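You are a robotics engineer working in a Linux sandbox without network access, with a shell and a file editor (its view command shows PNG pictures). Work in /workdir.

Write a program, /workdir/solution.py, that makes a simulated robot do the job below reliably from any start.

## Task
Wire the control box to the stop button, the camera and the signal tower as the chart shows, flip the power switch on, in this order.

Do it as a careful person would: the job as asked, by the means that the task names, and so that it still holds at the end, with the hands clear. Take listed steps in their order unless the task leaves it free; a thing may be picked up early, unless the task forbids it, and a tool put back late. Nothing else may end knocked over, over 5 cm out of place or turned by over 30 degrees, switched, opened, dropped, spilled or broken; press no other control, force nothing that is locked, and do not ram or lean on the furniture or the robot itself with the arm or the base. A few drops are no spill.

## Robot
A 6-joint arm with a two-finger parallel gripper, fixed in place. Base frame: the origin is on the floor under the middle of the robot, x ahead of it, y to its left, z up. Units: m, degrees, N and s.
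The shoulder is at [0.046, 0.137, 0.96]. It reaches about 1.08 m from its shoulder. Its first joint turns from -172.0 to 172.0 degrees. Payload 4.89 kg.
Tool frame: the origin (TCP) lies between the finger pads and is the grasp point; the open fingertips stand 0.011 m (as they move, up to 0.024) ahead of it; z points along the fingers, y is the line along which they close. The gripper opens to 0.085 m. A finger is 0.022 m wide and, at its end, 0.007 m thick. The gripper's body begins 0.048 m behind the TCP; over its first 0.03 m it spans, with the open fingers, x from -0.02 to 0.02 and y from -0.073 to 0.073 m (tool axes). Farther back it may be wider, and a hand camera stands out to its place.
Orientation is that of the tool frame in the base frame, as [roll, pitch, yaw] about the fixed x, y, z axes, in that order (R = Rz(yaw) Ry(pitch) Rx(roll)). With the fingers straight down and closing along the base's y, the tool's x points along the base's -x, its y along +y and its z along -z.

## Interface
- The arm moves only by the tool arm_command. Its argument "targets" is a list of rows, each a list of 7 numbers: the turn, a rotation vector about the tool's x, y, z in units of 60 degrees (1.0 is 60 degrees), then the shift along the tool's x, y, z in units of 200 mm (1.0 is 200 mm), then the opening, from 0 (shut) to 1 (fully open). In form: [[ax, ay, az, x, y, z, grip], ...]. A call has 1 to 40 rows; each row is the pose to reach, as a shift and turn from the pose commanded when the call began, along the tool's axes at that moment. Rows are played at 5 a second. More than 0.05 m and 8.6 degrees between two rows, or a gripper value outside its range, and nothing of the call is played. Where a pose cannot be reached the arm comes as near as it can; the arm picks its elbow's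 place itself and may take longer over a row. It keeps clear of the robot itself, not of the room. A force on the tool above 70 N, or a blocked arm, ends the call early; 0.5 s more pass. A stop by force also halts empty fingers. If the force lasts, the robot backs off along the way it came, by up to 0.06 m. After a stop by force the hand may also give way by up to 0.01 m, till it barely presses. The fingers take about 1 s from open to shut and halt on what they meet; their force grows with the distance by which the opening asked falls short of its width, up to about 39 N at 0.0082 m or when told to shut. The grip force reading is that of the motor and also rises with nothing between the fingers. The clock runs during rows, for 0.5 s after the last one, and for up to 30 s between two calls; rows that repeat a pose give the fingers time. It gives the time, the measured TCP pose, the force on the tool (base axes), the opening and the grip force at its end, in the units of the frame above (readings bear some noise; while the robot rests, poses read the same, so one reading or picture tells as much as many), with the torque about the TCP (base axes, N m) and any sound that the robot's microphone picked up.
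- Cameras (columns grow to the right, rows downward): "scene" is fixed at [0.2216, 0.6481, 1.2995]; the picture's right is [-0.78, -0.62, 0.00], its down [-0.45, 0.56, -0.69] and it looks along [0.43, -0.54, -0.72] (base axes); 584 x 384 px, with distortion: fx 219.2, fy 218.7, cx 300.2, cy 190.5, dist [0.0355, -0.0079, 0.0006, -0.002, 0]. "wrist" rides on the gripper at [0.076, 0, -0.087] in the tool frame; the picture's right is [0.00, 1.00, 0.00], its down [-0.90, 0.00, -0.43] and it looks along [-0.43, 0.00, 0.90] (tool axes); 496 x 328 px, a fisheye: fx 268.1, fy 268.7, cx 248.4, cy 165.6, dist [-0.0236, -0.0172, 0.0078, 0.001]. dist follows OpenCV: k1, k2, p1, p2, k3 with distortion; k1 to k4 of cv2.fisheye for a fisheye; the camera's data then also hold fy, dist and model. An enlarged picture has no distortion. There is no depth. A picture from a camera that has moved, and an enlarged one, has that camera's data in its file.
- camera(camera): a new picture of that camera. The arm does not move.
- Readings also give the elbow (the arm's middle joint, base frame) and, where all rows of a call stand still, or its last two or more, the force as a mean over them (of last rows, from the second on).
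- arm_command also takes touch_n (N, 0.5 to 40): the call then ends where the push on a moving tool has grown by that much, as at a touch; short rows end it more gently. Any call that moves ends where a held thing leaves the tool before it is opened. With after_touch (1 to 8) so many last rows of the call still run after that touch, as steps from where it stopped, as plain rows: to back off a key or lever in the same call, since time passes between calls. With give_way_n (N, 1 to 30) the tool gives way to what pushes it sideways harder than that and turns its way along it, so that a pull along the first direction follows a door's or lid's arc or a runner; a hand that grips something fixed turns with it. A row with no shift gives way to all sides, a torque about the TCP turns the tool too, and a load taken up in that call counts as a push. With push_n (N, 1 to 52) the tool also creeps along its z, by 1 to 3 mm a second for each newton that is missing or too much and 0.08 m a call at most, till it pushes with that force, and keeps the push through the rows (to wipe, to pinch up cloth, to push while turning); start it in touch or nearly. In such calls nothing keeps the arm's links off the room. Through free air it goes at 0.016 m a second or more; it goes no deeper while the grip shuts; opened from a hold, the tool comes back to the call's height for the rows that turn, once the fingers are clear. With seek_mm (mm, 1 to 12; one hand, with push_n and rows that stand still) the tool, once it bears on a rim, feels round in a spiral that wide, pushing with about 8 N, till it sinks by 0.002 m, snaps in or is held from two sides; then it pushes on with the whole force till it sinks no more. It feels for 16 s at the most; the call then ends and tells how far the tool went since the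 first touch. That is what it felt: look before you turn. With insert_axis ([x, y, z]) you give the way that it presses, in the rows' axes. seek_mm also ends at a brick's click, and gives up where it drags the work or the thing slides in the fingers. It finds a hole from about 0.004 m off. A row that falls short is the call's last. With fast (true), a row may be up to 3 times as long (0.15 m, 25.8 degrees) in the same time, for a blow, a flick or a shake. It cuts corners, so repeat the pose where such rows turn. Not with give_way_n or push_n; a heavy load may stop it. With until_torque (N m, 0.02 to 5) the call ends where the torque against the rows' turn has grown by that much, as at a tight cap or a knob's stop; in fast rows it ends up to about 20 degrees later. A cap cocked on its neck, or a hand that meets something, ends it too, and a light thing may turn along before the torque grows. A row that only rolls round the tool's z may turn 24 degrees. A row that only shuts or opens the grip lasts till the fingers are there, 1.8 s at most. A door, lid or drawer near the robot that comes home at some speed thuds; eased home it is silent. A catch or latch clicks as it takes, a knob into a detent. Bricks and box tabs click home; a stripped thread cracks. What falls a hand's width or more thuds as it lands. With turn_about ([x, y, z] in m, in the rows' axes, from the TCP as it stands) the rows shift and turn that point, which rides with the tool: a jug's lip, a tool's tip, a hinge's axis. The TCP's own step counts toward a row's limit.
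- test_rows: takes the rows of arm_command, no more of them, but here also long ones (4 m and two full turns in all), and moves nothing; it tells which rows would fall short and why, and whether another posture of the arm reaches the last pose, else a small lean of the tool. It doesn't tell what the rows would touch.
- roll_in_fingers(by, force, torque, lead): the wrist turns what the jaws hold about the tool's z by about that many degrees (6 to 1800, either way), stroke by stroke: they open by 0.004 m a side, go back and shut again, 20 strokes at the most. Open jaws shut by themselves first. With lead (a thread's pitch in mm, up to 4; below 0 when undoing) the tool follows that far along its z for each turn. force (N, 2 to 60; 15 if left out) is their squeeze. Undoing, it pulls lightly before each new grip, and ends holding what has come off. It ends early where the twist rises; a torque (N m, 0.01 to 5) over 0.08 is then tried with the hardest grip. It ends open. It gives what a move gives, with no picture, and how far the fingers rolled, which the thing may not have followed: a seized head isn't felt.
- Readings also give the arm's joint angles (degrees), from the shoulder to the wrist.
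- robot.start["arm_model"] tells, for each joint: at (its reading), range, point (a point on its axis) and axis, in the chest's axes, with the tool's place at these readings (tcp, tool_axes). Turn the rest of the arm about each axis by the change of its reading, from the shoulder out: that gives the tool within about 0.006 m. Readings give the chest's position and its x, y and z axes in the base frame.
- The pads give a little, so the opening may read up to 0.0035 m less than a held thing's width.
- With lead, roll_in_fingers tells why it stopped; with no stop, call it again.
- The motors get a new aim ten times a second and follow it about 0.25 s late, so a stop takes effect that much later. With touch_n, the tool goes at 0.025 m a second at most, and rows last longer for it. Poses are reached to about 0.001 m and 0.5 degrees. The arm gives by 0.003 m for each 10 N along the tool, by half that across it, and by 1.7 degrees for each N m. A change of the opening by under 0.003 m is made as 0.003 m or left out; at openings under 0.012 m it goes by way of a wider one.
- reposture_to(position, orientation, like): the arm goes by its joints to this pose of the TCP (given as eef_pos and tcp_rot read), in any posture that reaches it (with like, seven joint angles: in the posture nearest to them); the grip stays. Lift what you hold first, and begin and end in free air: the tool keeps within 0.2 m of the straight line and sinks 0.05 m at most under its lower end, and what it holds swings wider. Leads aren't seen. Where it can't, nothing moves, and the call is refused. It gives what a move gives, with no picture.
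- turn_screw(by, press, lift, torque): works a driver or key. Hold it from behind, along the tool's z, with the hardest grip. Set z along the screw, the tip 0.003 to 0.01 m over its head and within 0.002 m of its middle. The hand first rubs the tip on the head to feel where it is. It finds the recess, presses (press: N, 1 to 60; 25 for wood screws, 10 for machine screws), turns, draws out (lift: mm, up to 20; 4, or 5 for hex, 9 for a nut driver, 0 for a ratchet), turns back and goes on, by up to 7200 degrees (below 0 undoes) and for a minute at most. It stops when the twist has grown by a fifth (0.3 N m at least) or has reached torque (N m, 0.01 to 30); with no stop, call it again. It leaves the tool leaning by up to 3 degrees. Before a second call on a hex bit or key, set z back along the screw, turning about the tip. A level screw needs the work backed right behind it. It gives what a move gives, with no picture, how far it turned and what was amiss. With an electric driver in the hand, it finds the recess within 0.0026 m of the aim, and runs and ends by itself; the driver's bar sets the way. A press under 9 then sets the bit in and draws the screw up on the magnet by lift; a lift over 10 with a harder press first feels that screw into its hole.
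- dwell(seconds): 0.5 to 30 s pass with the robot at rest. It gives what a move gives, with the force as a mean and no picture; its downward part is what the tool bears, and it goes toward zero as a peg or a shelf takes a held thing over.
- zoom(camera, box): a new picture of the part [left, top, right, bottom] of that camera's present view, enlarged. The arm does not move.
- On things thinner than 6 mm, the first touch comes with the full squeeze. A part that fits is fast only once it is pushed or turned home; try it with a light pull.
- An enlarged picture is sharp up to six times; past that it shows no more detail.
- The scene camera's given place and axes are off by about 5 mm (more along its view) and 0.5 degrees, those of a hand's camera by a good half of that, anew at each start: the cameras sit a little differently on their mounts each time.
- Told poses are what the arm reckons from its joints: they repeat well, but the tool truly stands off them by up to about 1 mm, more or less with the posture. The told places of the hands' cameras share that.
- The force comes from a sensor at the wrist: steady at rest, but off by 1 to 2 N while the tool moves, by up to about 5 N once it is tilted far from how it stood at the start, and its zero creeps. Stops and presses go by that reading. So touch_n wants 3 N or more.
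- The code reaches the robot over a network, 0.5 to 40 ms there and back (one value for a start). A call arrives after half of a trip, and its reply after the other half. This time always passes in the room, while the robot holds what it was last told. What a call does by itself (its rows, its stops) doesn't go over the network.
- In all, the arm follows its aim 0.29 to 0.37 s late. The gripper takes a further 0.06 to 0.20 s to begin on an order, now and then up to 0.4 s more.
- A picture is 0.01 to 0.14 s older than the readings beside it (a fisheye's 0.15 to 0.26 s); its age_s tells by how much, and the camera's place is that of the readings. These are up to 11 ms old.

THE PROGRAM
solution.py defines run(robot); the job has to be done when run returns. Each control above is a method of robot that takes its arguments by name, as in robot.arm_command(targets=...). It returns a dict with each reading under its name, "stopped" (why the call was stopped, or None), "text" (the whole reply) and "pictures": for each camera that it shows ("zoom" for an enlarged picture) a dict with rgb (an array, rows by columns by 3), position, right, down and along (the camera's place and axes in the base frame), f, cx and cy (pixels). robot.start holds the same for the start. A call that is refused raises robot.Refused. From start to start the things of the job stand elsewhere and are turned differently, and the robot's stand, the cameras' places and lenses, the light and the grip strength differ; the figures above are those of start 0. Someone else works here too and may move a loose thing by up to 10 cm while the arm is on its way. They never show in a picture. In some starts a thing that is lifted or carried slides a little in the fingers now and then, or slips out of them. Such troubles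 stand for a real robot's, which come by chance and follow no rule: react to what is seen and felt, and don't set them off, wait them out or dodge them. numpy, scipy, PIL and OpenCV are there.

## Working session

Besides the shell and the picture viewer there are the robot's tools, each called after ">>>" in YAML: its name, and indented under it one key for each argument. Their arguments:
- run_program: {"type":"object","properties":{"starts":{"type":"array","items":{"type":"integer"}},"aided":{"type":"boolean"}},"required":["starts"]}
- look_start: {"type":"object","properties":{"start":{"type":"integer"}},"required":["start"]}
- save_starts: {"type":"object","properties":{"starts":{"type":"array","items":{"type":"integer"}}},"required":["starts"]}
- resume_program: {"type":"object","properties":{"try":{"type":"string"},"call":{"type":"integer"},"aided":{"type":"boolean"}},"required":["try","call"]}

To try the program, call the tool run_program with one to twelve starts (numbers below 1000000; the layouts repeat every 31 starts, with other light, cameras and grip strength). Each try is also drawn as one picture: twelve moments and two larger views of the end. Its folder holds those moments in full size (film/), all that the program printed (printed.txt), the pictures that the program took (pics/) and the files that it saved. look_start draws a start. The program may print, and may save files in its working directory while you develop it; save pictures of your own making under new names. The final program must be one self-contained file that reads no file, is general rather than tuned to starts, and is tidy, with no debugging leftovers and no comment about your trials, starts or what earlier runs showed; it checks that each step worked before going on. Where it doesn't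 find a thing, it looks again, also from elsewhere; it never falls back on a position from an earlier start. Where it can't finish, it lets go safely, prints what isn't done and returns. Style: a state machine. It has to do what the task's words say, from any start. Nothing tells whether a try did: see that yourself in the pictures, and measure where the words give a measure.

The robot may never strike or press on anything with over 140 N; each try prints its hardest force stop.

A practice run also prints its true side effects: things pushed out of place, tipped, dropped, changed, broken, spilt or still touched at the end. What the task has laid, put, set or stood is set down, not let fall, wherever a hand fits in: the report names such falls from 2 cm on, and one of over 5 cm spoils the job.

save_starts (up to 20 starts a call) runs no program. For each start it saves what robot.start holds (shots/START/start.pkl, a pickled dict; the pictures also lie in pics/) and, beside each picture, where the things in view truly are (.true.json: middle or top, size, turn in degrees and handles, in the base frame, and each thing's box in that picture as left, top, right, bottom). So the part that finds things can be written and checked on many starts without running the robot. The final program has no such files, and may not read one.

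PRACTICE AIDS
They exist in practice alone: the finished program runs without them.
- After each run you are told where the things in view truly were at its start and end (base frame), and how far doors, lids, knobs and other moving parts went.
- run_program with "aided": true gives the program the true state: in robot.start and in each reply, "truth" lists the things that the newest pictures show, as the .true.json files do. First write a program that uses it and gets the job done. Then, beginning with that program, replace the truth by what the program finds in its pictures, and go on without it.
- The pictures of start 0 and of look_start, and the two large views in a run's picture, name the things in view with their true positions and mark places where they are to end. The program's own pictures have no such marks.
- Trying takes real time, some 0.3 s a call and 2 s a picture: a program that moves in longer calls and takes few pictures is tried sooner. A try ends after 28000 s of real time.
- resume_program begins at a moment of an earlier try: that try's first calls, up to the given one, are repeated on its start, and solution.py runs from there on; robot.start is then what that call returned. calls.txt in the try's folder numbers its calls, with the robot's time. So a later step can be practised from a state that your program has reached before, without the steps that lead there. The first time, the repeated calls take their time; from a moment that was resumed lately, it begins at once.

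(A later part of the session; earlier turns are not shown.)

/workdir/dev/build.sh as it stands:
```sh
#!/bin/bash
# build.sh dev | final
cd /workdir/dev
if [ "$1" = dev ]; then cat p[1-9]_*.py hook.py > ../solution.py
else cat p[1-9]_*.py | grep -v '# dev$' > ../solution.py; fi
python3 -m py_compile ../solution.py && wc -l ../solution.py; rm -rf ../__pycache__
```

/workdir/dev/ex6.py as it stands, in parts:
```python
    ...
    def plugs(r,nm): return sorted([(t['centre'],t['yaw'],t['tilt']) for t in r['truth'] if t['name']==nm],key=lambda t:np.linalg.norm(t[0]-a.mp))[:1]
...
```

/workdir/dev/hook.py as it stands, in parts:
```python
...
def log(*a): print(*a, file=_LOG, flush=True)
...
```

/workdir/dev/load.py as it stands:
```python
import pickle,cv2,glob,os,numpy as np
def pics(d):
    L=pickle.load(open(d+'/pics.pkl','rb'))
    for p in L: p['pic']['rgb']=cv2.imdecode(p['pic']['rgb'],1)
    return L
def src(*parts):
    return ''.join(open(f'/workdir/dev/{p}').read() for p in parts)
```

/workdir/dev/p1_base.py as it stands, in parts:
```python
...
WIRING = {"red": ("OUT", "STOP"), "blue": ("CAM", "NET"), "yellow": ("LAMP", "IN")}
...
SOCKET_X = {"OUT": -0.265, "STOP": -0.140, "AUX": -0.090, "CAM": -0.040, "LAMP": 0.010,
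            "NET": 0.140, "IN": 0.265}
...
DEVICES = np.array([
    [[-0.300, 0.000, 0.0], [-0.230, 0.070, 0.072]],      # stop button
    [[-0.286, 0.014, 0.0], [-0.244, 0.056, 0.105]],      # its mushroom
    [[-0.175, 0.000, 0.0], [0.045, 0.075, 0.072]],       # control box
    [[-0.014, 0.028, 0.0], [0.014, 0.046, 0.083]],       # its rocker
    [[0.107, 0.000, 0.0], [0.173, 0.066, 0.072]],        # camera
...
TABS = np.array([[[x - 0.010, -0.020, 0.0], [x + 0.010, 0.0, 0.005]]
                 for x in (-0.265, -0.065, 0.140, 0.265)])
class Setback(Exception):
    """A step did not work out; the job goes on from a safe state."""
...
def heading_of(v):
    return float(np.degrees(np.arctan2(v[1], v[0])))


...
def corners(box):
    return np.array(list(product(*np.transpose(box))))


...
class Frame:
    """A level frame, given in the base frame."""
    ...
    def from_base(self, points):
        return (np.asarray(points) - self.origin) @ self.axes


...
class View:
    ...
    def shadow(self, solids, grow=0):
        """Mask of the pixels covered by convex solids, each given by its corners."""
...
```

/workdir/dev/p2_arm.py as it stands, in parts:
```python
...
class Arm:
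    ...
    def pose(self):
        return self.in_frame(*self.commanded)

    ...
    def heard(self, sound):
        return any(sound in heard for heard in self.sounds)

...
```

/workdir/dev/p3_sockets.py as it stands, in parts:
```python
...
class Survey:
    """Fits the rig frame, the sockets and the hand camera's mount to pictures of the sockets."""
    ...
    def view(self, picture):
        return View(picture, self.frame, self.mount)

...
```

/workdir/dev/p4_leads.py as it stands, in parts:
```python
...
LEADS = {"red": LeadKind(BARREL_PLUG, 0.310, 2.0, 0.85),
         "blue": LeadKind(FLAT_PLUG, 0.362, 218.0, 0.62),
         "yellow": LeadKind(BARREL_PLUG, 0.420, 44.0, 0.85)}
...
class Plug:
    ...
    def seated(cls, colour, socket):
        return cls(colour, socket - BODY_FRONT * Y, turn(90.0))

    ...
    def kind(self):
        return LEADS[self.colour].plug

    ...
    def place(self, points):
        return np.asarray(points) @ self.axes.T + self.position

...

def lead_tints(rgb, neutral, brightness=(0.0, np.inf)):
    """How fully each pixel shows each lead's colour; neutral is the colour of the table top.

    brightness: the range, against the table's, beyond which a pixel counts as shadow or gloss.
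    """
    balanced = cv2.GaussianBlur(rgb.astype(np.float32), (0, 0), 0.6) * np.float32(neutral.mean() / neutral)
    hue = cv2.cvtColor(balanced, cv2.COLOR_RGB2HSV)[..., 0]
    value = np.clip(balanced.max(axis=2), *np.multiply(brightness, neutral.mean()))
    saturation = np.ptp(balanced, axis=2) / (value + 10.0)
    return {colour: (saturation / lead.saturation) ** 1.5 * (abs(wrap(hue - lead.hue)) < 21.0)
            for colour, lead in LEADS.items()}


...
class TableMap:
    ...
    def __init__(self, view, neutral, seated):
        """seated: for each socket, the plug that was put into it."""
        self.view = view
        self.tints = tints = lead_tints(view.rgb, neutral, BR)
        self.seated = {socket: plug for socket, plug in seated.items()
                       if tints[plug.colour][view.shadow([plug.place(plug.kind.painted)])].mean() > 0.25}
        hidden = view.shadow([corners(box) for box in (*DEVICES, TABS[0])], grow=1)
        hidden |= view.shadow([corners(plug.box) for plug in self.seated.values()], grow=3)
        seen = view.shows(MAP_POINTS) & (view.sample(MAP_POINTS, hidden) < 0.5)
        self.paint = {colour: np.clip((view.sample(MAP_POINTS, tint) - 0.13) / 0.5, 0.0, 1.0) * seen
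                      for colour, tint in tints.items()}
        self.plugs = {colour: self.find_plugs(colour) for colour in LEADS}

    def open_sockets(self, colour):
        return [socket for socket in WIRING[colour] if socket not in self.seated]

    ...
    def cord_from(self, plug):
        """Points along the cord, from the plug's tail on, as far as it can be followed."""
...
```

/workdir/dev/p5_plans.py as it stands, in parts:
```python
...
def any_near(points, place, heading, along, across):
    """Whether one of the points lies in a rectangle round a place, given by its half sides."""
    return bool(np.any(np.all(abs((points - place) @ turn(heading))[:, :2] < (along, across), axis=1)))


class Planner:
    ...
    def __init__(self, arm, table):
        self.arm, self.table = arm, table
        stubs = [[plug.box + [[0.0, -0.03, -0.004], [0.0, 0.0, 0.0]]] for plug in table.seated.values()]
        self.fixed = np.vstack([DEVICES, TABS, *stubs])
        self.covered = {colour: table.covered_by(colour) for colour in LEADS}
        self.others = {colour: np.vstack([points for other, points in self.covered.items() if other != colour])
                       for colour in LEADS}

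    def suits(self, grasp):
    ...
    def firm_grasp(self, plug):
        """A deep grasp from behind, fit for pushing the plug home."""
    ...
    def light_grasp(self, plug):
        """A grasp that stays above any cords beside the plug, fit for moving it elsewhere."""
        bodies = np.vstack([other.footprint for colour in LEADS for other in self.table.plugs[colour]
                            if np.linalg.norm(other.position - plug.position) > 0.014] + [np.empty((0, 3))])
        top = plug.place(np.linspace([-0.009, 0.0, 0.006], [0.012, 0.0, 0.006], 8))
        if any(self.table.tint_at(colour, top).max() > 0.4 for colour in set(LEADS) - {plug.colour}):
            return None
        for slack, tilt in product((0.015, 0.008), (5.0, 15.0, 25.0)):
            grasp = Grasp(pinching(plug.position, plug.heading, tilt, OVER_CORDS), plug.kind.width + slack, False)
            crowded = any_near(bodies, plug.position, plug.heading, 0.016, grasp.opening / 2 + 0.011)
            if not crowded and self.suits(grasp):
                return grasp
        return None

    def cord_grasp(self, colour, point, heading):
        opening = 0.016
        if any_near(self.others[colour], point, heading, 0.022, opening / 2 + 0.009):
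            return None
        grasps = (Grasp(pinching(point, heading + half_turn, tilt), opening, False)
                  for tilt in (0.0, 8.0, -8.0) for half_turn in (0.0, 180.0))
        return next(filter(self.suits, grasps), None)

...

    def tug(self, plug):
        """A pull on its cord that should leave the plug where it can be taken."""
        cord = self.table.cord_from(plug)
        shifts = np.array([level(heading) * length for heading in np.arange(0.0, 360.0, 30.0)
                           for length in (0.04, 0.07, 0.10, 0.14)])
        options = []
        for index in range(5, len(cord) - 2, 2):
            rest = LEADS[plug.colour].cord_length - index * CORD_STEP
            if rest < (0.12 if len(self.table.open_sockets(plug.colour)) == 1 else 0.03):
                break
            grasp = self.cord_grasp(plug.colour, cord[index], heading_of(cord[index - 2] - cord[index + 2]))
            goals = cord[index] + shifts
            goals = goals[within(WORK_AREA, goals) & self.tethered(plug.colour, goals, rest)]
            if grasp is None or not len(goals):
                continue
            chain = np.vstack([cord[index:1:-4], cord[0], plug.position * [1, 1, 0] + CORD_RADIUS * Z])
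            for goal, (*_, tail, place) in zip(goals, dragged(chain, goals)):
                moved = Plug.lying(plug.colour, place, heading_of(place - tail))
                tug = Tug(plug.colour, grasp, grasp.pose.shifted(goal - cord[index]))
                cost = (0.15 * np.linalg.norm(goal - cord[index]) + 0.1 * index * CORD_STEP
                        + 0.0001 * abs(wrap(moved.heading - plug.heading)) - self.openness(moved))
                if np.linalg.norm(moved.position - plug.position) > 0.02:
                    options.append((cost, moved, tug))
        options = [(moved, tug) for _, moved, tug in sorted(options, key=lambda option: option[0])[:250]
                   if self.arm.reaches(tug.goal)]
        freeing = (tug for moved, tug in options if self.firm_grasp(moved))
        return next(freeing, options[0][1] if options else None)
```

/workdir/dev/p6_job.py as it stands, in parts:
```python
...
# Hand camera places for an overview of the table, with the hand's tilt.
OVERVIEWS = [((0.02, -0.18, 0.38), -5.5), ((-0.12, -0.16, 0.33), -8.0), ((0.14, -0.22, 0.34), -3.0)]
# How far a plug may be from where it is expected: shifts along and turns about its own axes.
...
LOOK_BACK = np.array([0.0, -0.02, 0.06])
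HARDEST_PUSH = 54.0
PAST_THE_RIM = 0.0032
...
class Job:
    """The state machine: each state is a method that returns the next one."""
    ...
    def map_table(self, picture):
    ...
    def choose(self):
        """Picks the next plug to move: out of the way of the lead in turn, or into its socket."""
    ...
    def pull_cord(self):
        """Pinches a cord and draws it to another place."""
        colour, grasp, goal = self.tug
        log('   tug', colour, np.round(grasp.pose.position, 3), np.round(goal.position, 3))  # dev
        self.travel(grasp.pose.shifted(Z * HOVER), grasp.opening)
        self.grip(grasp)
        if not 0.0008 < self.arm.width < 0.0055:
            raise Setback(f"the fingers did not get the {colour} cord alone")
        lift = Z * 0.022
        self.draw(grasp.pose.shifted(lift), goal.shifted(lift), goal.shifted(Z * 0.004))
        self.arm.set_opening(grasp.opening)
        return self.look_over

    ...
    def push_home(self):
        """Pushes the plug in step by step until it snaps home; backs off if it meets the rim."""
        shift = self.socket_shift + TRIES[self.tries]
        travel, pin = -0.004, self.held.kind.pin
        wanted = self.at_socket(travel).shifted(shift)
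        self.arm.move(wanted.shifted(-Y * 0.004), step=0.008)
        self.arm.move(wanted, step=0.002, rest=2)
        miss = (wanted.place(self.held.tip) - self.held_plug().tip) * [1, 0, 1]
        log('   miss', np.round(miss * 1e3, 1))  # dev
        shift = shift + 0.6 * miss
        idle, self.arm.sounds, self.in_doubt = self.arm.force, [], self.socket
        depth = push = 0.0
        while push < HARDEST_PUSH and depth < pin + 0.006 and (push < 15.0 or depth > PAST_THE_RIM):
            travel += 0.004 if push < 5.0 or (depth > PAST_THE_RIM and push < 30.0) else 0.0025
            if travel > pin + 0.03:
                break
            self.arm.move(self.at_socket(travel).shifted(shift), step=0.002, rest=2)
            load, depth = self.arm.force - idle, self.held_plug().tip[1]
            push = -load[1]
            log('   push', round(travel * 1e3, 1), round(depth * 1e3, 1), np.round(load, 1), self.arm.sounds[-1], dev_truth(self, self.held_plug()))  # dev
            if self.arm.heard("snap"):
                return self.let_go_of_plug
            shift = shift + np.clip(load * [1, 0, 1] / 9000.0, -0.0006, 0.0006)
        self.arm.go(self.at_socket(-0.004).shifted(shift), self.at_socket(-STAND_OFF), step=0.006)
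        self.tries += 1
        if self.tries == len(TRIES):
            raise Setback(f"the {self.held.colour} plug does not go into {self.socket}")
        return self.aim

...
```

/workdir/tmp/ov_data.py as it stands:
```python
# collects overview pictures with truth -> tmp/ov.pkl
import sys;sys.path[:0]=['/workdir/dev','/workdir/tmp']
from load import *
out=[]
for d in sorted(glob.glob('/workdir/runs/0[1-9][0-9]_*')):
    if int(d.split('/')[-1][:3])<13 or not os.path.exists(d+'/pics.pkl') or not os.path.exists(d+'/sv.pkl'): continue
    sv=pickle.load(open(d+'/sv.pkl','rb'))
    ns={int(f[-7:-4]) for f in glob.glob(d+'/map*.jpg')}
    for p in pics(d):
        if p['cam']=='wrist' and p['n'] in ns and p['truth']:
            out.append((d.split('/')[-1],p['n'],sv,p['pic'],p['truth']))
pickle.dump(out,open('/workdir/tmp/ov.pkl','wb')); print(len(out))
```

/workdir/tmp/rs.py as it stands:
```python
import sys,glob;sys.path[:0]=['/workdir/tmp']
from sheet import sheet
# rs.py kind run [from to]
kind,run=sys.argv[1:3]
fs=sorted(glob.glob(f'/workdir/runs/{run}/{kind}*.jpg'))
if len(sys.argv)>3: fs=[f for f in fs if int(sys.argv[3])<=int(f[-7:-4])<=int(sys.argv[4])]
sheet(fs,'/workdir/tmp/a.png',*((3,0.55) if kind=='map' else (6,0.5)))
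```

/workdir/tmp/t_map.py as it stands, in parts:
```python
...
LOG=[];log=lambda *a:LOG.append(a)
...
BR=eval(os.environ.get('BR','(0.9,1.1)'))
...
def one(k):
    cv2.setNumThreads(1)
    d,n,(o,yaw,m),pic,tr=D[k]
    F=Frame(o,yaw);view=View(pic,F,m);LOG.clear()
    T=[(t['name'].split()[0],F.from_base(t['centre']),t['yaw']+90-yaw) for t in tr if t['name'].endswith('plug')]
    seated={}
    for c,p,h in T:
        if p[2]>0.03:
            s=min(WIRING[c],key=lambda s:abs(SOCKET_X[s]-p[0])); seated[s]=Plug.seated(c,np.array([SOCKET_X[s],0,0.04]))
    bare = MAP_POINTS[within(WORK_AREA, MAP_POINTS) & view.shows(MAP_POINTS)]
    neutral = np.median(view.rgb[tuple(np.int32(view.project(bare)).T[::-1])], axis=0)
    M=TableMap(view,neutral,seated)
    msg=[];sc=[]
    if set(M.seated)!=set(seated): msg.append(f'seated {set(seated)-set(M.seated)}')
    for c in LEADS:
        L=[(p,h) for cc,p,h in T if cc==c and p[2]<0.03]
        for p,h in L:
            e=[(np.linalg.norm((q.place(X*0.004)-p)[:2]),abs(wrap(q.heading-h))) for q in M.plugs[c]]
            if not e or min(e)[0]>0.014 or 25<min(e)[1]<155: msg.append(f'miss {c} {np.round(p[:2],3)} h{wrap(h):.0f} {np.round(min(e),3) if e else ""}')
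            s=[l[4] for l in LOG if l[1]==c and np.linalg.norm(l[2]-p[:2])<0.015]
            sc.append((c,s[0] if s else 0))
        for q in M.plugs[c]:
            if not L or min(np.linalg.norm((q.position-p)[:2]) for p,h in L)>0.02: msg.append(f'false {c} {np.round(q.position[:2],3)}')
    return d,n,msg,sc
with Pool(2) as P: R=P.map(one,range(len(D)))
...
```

```bash
cd /workdir && python3 - <<'E'
p='dev/p4_leads.py';s=open(p).read()
s=s.replace('''def lead_tints(rgb, neutral, brightness=(0.0, np.inf)):
    """How fully each pixel shows each lead's colour; neutral is the colour of the table top.

    brightness: the range, against the table's, beyond which a pixel counts as shadow or gloss.
    """
''','''def lead_tints(rgb, neutral, evenly_lit=False):
    """How fully each pixel shows each lead's colour; neutral is the colour of the table top.

    evenly_lit: weighs the colour against the table's brightness, so that gloss does not pale it.
    """
''')
s=s.replace('''    value = np.clip(balanced.max(axis=2), *np.multiply(brightness, neutral.mean()))
''','''    value = neutral.mean() if evenly_lit else balanced.max(axis=2)
''')
s=s.replace("lead_tints(view.rgb, neutral, BR)","lead_tints(view.rgb, neutral, evenly_lit=True)")
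s=s.replace("(*DEVICES, TABS[0])], grow=1)","(*DEVICES, TABS[0])], grow=3)")
s=s.replace("        hidden = view.shadow([corners(box)","        log('   seated', [round(float(tints[p.colour][view.shadow([p.place(p.kind.painted)])].mean()), 2) for p in seated.values()])  # dev\n        hidden = view.shadow([corners(box)")
open(p,'w').write(s)
p='dev/p6_job.py';s=open(p).read()
s=s.replace("((-0.12, -0.16, 0.33), -8.0), ((0.14, -0.22, 0.34), -3.0)]","((-0.05, -0.22, 0.42), -3.0), ((0.10, -0.24, 0.39), 0.0)]")
open(p,'w').write(s)
p='tmp/t_map.py';s=open(p).read()
s=s.replace("for l in LOG if l[1]==c and","for l in LOG if l[0]=='   plug?' and l[1]==c and")
s=s.replace("    return d,n,msg,sc","    sc+=[('seat',v) for l in LOG if l[0]=='   seated' for v in l[1]]\n    return d,n,msg,sc").replace("for c in LEADS:\n    s=np","for c in [*LEADS,'seat']:\n    s=np").replace("min(e)[0]>0.014","min(e)[0]>0.016")
open(p,'w').write(s)
E
python3 tmp/t_map.py; grep -E "STATE|SETBACK|map|tug" runs/015_start29/log.txt | head -40 | cut -c1-220; python3 tmp/rs.py map 015_start29 0 140
```

```text
015_start26 157 ['miss yellow [ 0.363 -0.184] h-8 [  0.464 177.92 ]']
015_start26 180 ['miss yellow [ 0.387 -0.24 ] h0 [  0.458 159.92 ]']
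015_start29 26 ['miss yellow [ 0.371 -0.211] h-4 [  0.466 175.925]']
015_start7 175 ['miss yellow [ 0.387 -0.23 ] h-5 [  0.465 175.007]']
red 115 [1.17 1.24 1.26 1.28 1.31 1.33 1.38]
blue 247 [0.97 1.13 1.19 1.23 1.3  1.32 1.36]
yellow 345 [0.   1.22 1.25 1.29 1.32 1.34 1.38]
seat 487 [0.48 0.71 0.84 0.93 1.12 1.26 1.51]
STATE find_rig
STATE survey_sockets
STATE look_over
   map [] {'red': [(-243, -99, -170), (110, -57, 9)], 'blue': [(-205, -49, 180), (198, -39, 0)], 'yellow': [(-91, -179, 180), (374, -211, -10)]}
STATE feel_table
   map [] {'red': [(-245, -99, -170), (108, -61, 0)], 'blue': [(-205, -51, 180), (198, -39, 0)], 'yellow': [(-91, -179, 180), (376, -211, -10)]}
STATE choose
STATE plan_grasp
SETBACK plan_grasp there is no room to take the blue lead
STATE recover
STATE look_over
   map [] {'red': [(-241, -99, -170), (116, -57, 9)], 'blue': [(-203, -51, 180), (202, -39, 0)], 'yellow': [(-89, -181, 180)]}
STATE choose
STATE plan_grasp
SETBACK plan_grasp there is no room to take the blue lead
STATE recover
STATE look_over
   map [] {'red': [(-249, -97, 180), (108, -57, 9)], 'blue': [(-211, -47, 170), (196, -35, 9)], 'yellow': [(-97, -179, 180), (372, -211, -10)]}
STATE choose
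STATE plan_grasp
SETBACK plan_grasp there is no room to take the blue lead
STATE recover
STATE look_over
   map [] {'red': [(-245, -99, -170), (110, -57, 9)], 'blue': [(-205, -49, 180), (198, -39, 0)], 'yellow': [(-93, -179, 180), (376, -211, -10)]}
STATE choose
STATE plan_grasp
STATE hover_over_plug
STATE take_plug
STATE lay_plug
STATE look_over
   map [] {'red': [(-245, -99, -170), (110, -59, 0)], 'blue': [(-75, -127, -170), (312, -29, -10)], 'yellow': [(-91, -179, 180), (376, -211, -10)]}
STATE choose
STATE plan_grasp
STATE hover_over_plug
STATE take_plug
STATE carry_to_socket
STATE aim
STATE push_home
STATE let_go_of_plug
STATE inspect_socket
```

View /workdir/tmp/a.png

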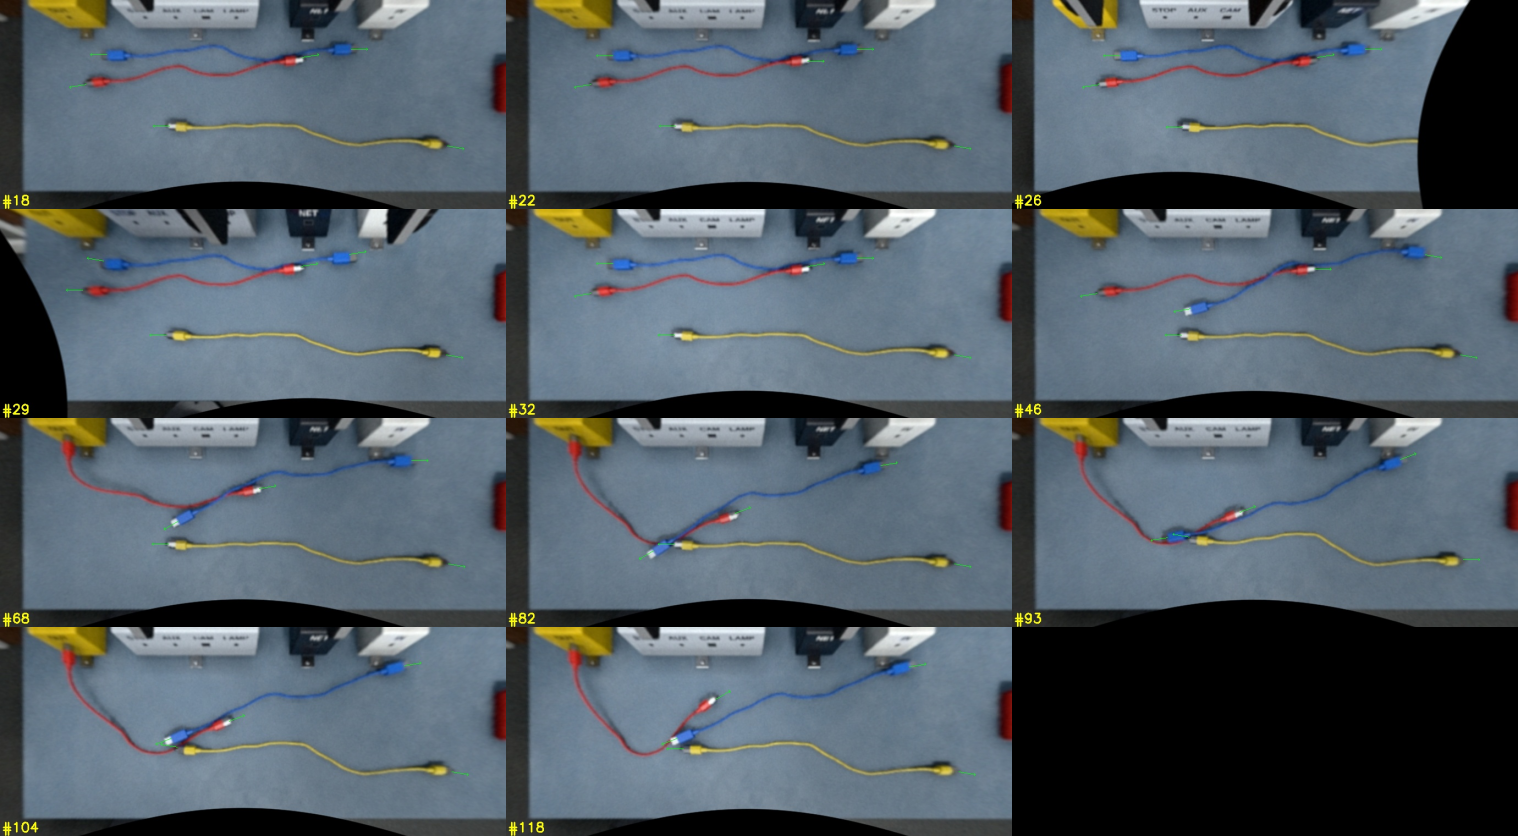

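```bash
cd /workdir && python3 - <<'E'
p='dev/p4_leads.py';s=open(p).read()
import re
s=re.sub(r"        log\('   seated'.*\n","",s)
open(p,'w').write(s)

p='dev/p5_plans.py';s=open(p).read()
s=s.replace('''        self.others = {colour: np.vstack([points for other, points in self.covered.items() if other != colour])
                       for colour in LEADS}
''','''        self.others = {colour: np.vstack([self.covered[other] for other in LEADS if other != colour])
                       for colour in LEADS}

    def plugs_beside(self, plug):
        """Points all over the other loose plugs."""
        others = [other for plugs in self.table.plugs.values() for other in plugs
                  if other.colour != plug.colour or np.linalg.norm(other.position - plug.position) > 0.02]
        return np.vstack([np.empty((0, 3)), *(other.footprint for other in others)])
''')
s=s.replace('''        bodies = np.vstack([other.footprint for colour in LEADS for other in self.table.plugs[colour]
                            if np.linalg.norm(other.position - plug.position) > 0.014] + [np.empty((0, 3))])
''','''        bodies = self.plugs_beside(plug)
''')
s=s.replace('''    def cord_grasp(self, colour, point, heading):
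        opening = 0.016
        if any_near(self.others[colour], point, heading, 0.022, opening / 2 + 0.009):
''','''    def cord_grasp(self, point, heading, avoided):
        opening = 0.016
        if any_near(avoided, point, heading, 0.022, opening / 2 + 0.009):
''')
s=s.replace('''    def tug(self, plug):
        """A pull on its cord that should leave the plug where it can be taken."""
        cord = self.table.cord_from(plug)
''','''    def tug(self, plug):
        """A pull on its cord that frees the plug; if need be, other loose cords come along."""
        wired = [self.covered[colour] for colour in LEADS
                 if colour != plug.colour and len(self.table.open_sockets(colour)) < 2]
        return (self.tug_avoiding(plug, self.others[plug.colour])
                or self.tug_avoiding(plug, np.vstack([self.plugs_beside(plug), *wired])))

    def tug_avoiding(self, plug, avoided):
        cord = self.table.cord_from(plug)
''')
s=s.replace("self.cord_grasp(plug.colour, cord[index], heading_of(cord[index - 2] - cord[index + 2]))","self.cord_grasp(cord[index], heading_of(cord[index - 2] - cord[index + 2]), avoided)")
open(p,'w').write(s)

p='dev/p6_job.py';s=open(p).read()
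s=s.replace('''        if not 0.0008 < self.arm.width < 0.0055:
            raise Setback(f"the fingers did not get the {colour} cord alone")''','''        if not 0.0008 < self.arm.width < 0.0095:
            raise Setback(f"the fingers did not get the {colour} cord")''')
s=s.replace('''            if self.arm.heard("snap"):
                return self.let_go_of_plug
            shift = shift + np.clip(load * [1, 0, 1] / 9000.0, -0.0006, 0.0006)
''','''            if self.arm.heard("snap") and push > FIRM_PUSH:
                break
            shift = shift + np.clip(load * [1, 0, 1] / 9000.0, -0.0006, 0.0006)
        if self.arm.heard("snap"):
            return self.let_go_of_plug
''')
s=s.replace("HARDEST_PUSH = 54.0","FIRM_PUSH = 20.0\nHARDEST_PUSH = 54.0")
open(p,'w').write(s)
E
cat > tmp/t_plan2.py <<'E'
# next move for saved overviews
import sys,time,fnmatch;sys.path[:0]=['/workdir/dev','/workdir/tmp']
from load import *
exec(src('p1_base.py','p2_arm.py','p3_sockets.py','p4_leads.py','p5_plans.py','p6_job.py'))
log=lambda *a:None;dev_map=lambda j:None
for d,n,(o,yaw,m),pic,tr in pickle.load(open('/workdir/tmp/ov.pkl','rb')):
    if not fnmatch.fnmatch(f'{d}#{n}',sys.argv[1]): continue
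    i=int(d.split('start')[1]);F=Frame(o,yaw)
    class R: start=pickle.load(open(f'/workdir/shots/{i%31}/start.pkl','rb'))
    j=Job(R);j.survey=Survey(F);j.survey.mount=m;j.arm.frame=F
    for t in tr:
        if t['name'].endswith('plug') and t['centre'][2]>0.77:
            c=t['name'].split()[0];p=F.from_base(t['centre'])
            s=min(WIRING[c],key=lambda s:abs(SOCKET_X[s]-p[0])); j.seated[s]=Plug.seated(c,np.array([SOCKET_X[s],0,0.04]))
    t=time.time();j.map_table(pic);t1=time.time()
    out=''.join(c[0]+''.join('F' if j.planner.firm_grasp(p) else 'L' if j.planner.light_grasp(p) else 't' if j.planner.tug(p) else '-' for p in j.table.plugs[c])+' ' for c in LEADS)
    t2=time.time()
    try:
        st=j.choose()
        if st.__name__=='plan_grasp': st=st()
    except Setback as e: print(d,n,out,e);continue
    print(d,n,out,st.__name__,j.plug and (j.plug.colour,np.round(j.plug.position[:2],2)),j.socket,j.spot and np.round(j.spot.position[:2],3),j.tug and (np.round(j.tug.grasp.pose.position[:2],2),np.round(j.tug.goal.position[:2],2)),round(t1-t,1),round(time.time()-t2,1))
E
python3 tmp/t_plan2.py '*#18'; python3 tmp/t_plan2.py '015_start29*'
```

```text
013_start0 18 rFF bFF yFF  hover_over_plug ('blue', array([ 0.25, -0.08])) None [ 0.335 -0.145] None 1.6 0.0
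014_start1 18 rFF bFF yFF  hover_over_plug ('blue', array([ 0.18, -0.09])) None [ 0.335 -0.145] None 1.7 0.0
014_start13 18 rFF bFF yFF  hover_over_plug ('blue', array([ 0.16, -0.18])) None [ 0.335 -0.13 ] None 2.0 0.0
014_start19 18 rFF bFF yFF  hover_over_plug ('yellow', array([ 0.24, -0.11])) None [ 0.385 -0.24 ] None 1.6 0.0
014_start25 18 rtt bFt yFF  pull_cord ('red', array([-0.35, -0.02])) OUT None (array([-0.21, -0.02]), array([-0.14, -0.14])) 1.7 0.3
015_start11 18 rFt bFF yFF  hover_over_plug ('blue', array([ 0.21, -0.2 ])) None [ 0.335 -0.16 ] None 2.5 0.0
015_start14 18 rFL bFF yFF  hover_over_plug ('blue', array([ 0.25, -0.07])) None [ 0.365 -0.16 ] None 2.2 0.0
015_start15 18 rtF bFF yFt  hover_over_plug ('blue', array([ 0.26, -0.18])) None [ 0.335 -0.16 ] None 1.5 0.0
015_start2 18 rFF bFF yFF  hover_over_plug ('blue', array([ 0.17, -0.17])) None [ 0.335 -0.16 ] None 2.7 0.0
015_start24 18 rFL btL yFF  hover_over_plug ('red', array([-0.31, -0.07])) OUT None None 1.5 0.0
015_start26 18 rFF bFF yFF  hover_over_plug ('blue', array([ 0.23, -0.14])) None [ 0.335 -0.13 ] None 2.0 0.0
015_start27 18 rLt bFF yFF  hover_over_plug ('yellow', array([ 0.19, -0.09])) None [ 0.385 -0.24 ] None 2.4 0.0
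015_start29 18 rFL bLt yFF  pull_cord ('blue', array([ 0.2 , -0.04])) None [ 0.335 -0.16 ] (array([ 0.07, -0.06]), array([ 0.  , -0.18])) 2.7 1.0
015_start3 18 rtF bFF yFF  hover_over_plug ('blue', array([ 0.24, -0.18])) None [ 0.335 -0.16 ] None 2.6 0.0
015_start4 18 rFt bFL yFF  hover_over_plug ('blue', array([ 0.12, -0.15])) None [ 0.335 -0.145] None 2.5 0.0
015_start5 18 rLt btF yFt  pull_cord ('yellow', array([ 0.17, -0.03])) None [ 0.385 -0.24 ] (array([ 0.11, -0.06]), array([ 0.06, -0.14])) 2.6 0.6
015_start7 18 rLL bFF yFF  hover_over_plug ('blue', array([ 0.11, -0.14])) None [ 0.335 -0.16 ] None 2.6 0.0
015_start29 18 rFL bLt yFF  pull_cord ('blue', array([ 0.2 , -0.04])) None [ 0.335 -0.16 ] (array([ 0.07, -0.06]), array([ 0.  , -0.18])) 2.7 0.9
015_start29 26 rFL btt yF  pull_cord ('blue', array([ 0.2 , -0.04])) None [ 0.335 -0.16 ] (array([ 0.08, -0.06]), array([ 0.01, -0.18])) 1.8 0.7
015_start29 29 rFL bLt yFF  pull_cord ('blue', array([ 0.2 , -0.04])) None [ 0.335 -0.16 ] (array([ 0.07, -0.06]), array([ 0.  , -0.18])) 2.8 1.0
015_start29 32 rFL bLt yFF  pull_cord ('blue', array([ 0.2 , -0.04])) None [ 0.335 -0.16 ] (array([ 0.07, -0.06]), array([ 0.  , -0.18])) 2.3 0.8
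015_start29 46 rFL bFt yFF  hover_over_plug ('red', array([-0.25, -0.1 ])) OUT None None 2.9 0.0
015_start29 68 rL bLt yFF  hover_over_plug ('red', array([ 0.03, -0.08])) STOP None None 1.5 0.0
015_start29 82 rt btL yLF  hover_over_plug ('blue', array([ 0.24, -0.04])) None [ 0.335 -0.16 ] None 1.7 0.0
015_start29 93 rL btt yLF  pull_cord ('blue', array([ 0.27, -0.03])) None [ 0.335 -0.16 ] (array([ 0.22, -0.05]), array([ 0.17, -0.13])) 2.0 0.2
015_start29 104 rL btt ytF  hover_over_plug ('red', array([-0.02, -0.13])) STOP None None 1.3 0.0
015_start29 118 rL btt ytF  hover_over_plug ('red', array([-0.06, -0.09])) STOP None None 1.4 0.0
015_start29 142 r btt ytF  pull_cord ('yellow', array([-0.08, -0.17])) None [-0.075 -0.245] (array([-0.03, -0.17]), array([ 0.01, -0.17])) 0.9 0.4
015_start29 153 r bFt yFF  hover_over_plug ('yellow', array([ 0.42, -0.21])) None [ 0.385 -0.24 ] None 1.0 0.0
015_start29 167 r bFt yFF  hover_over_plug ('yellow', array([-0.04, -0.17])) None [-0.075 -0.245] None 0.9 0.0
015_start29 181 r bFt yFF  hover_over_plug ('blue', array([-0.09, -0.15])) CAM None None 1.0 0.0
015_start29 204 r bt yFF  pull_cord ('blue', array([ 0.28, -0.04])) NET None (array([ 0.24, -0.06]), array([ 0.19, -0.15])) 0.9 0.2
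015_start29 215 r bF yFF  hover_over_plug ('blue', array([ 0.23, -0.12])) NET None None 0.9 0.0
015_start29 239 r b yFF  hover_over_plug ('yellow', array([-0.08, -0.25])) LAMP None None 0.5 0.0
015_start29 262 r b yF  hover_over_plug ('yellow', array([ 0.38, -0.24])) IN None None 0.5 0.0
015_start29 285 r b y  check_wiring None None None None 0.1 0.0
```

```bash
cd /workdir
dev/build.sh dev
```

```text
1575 ../solution.py
```

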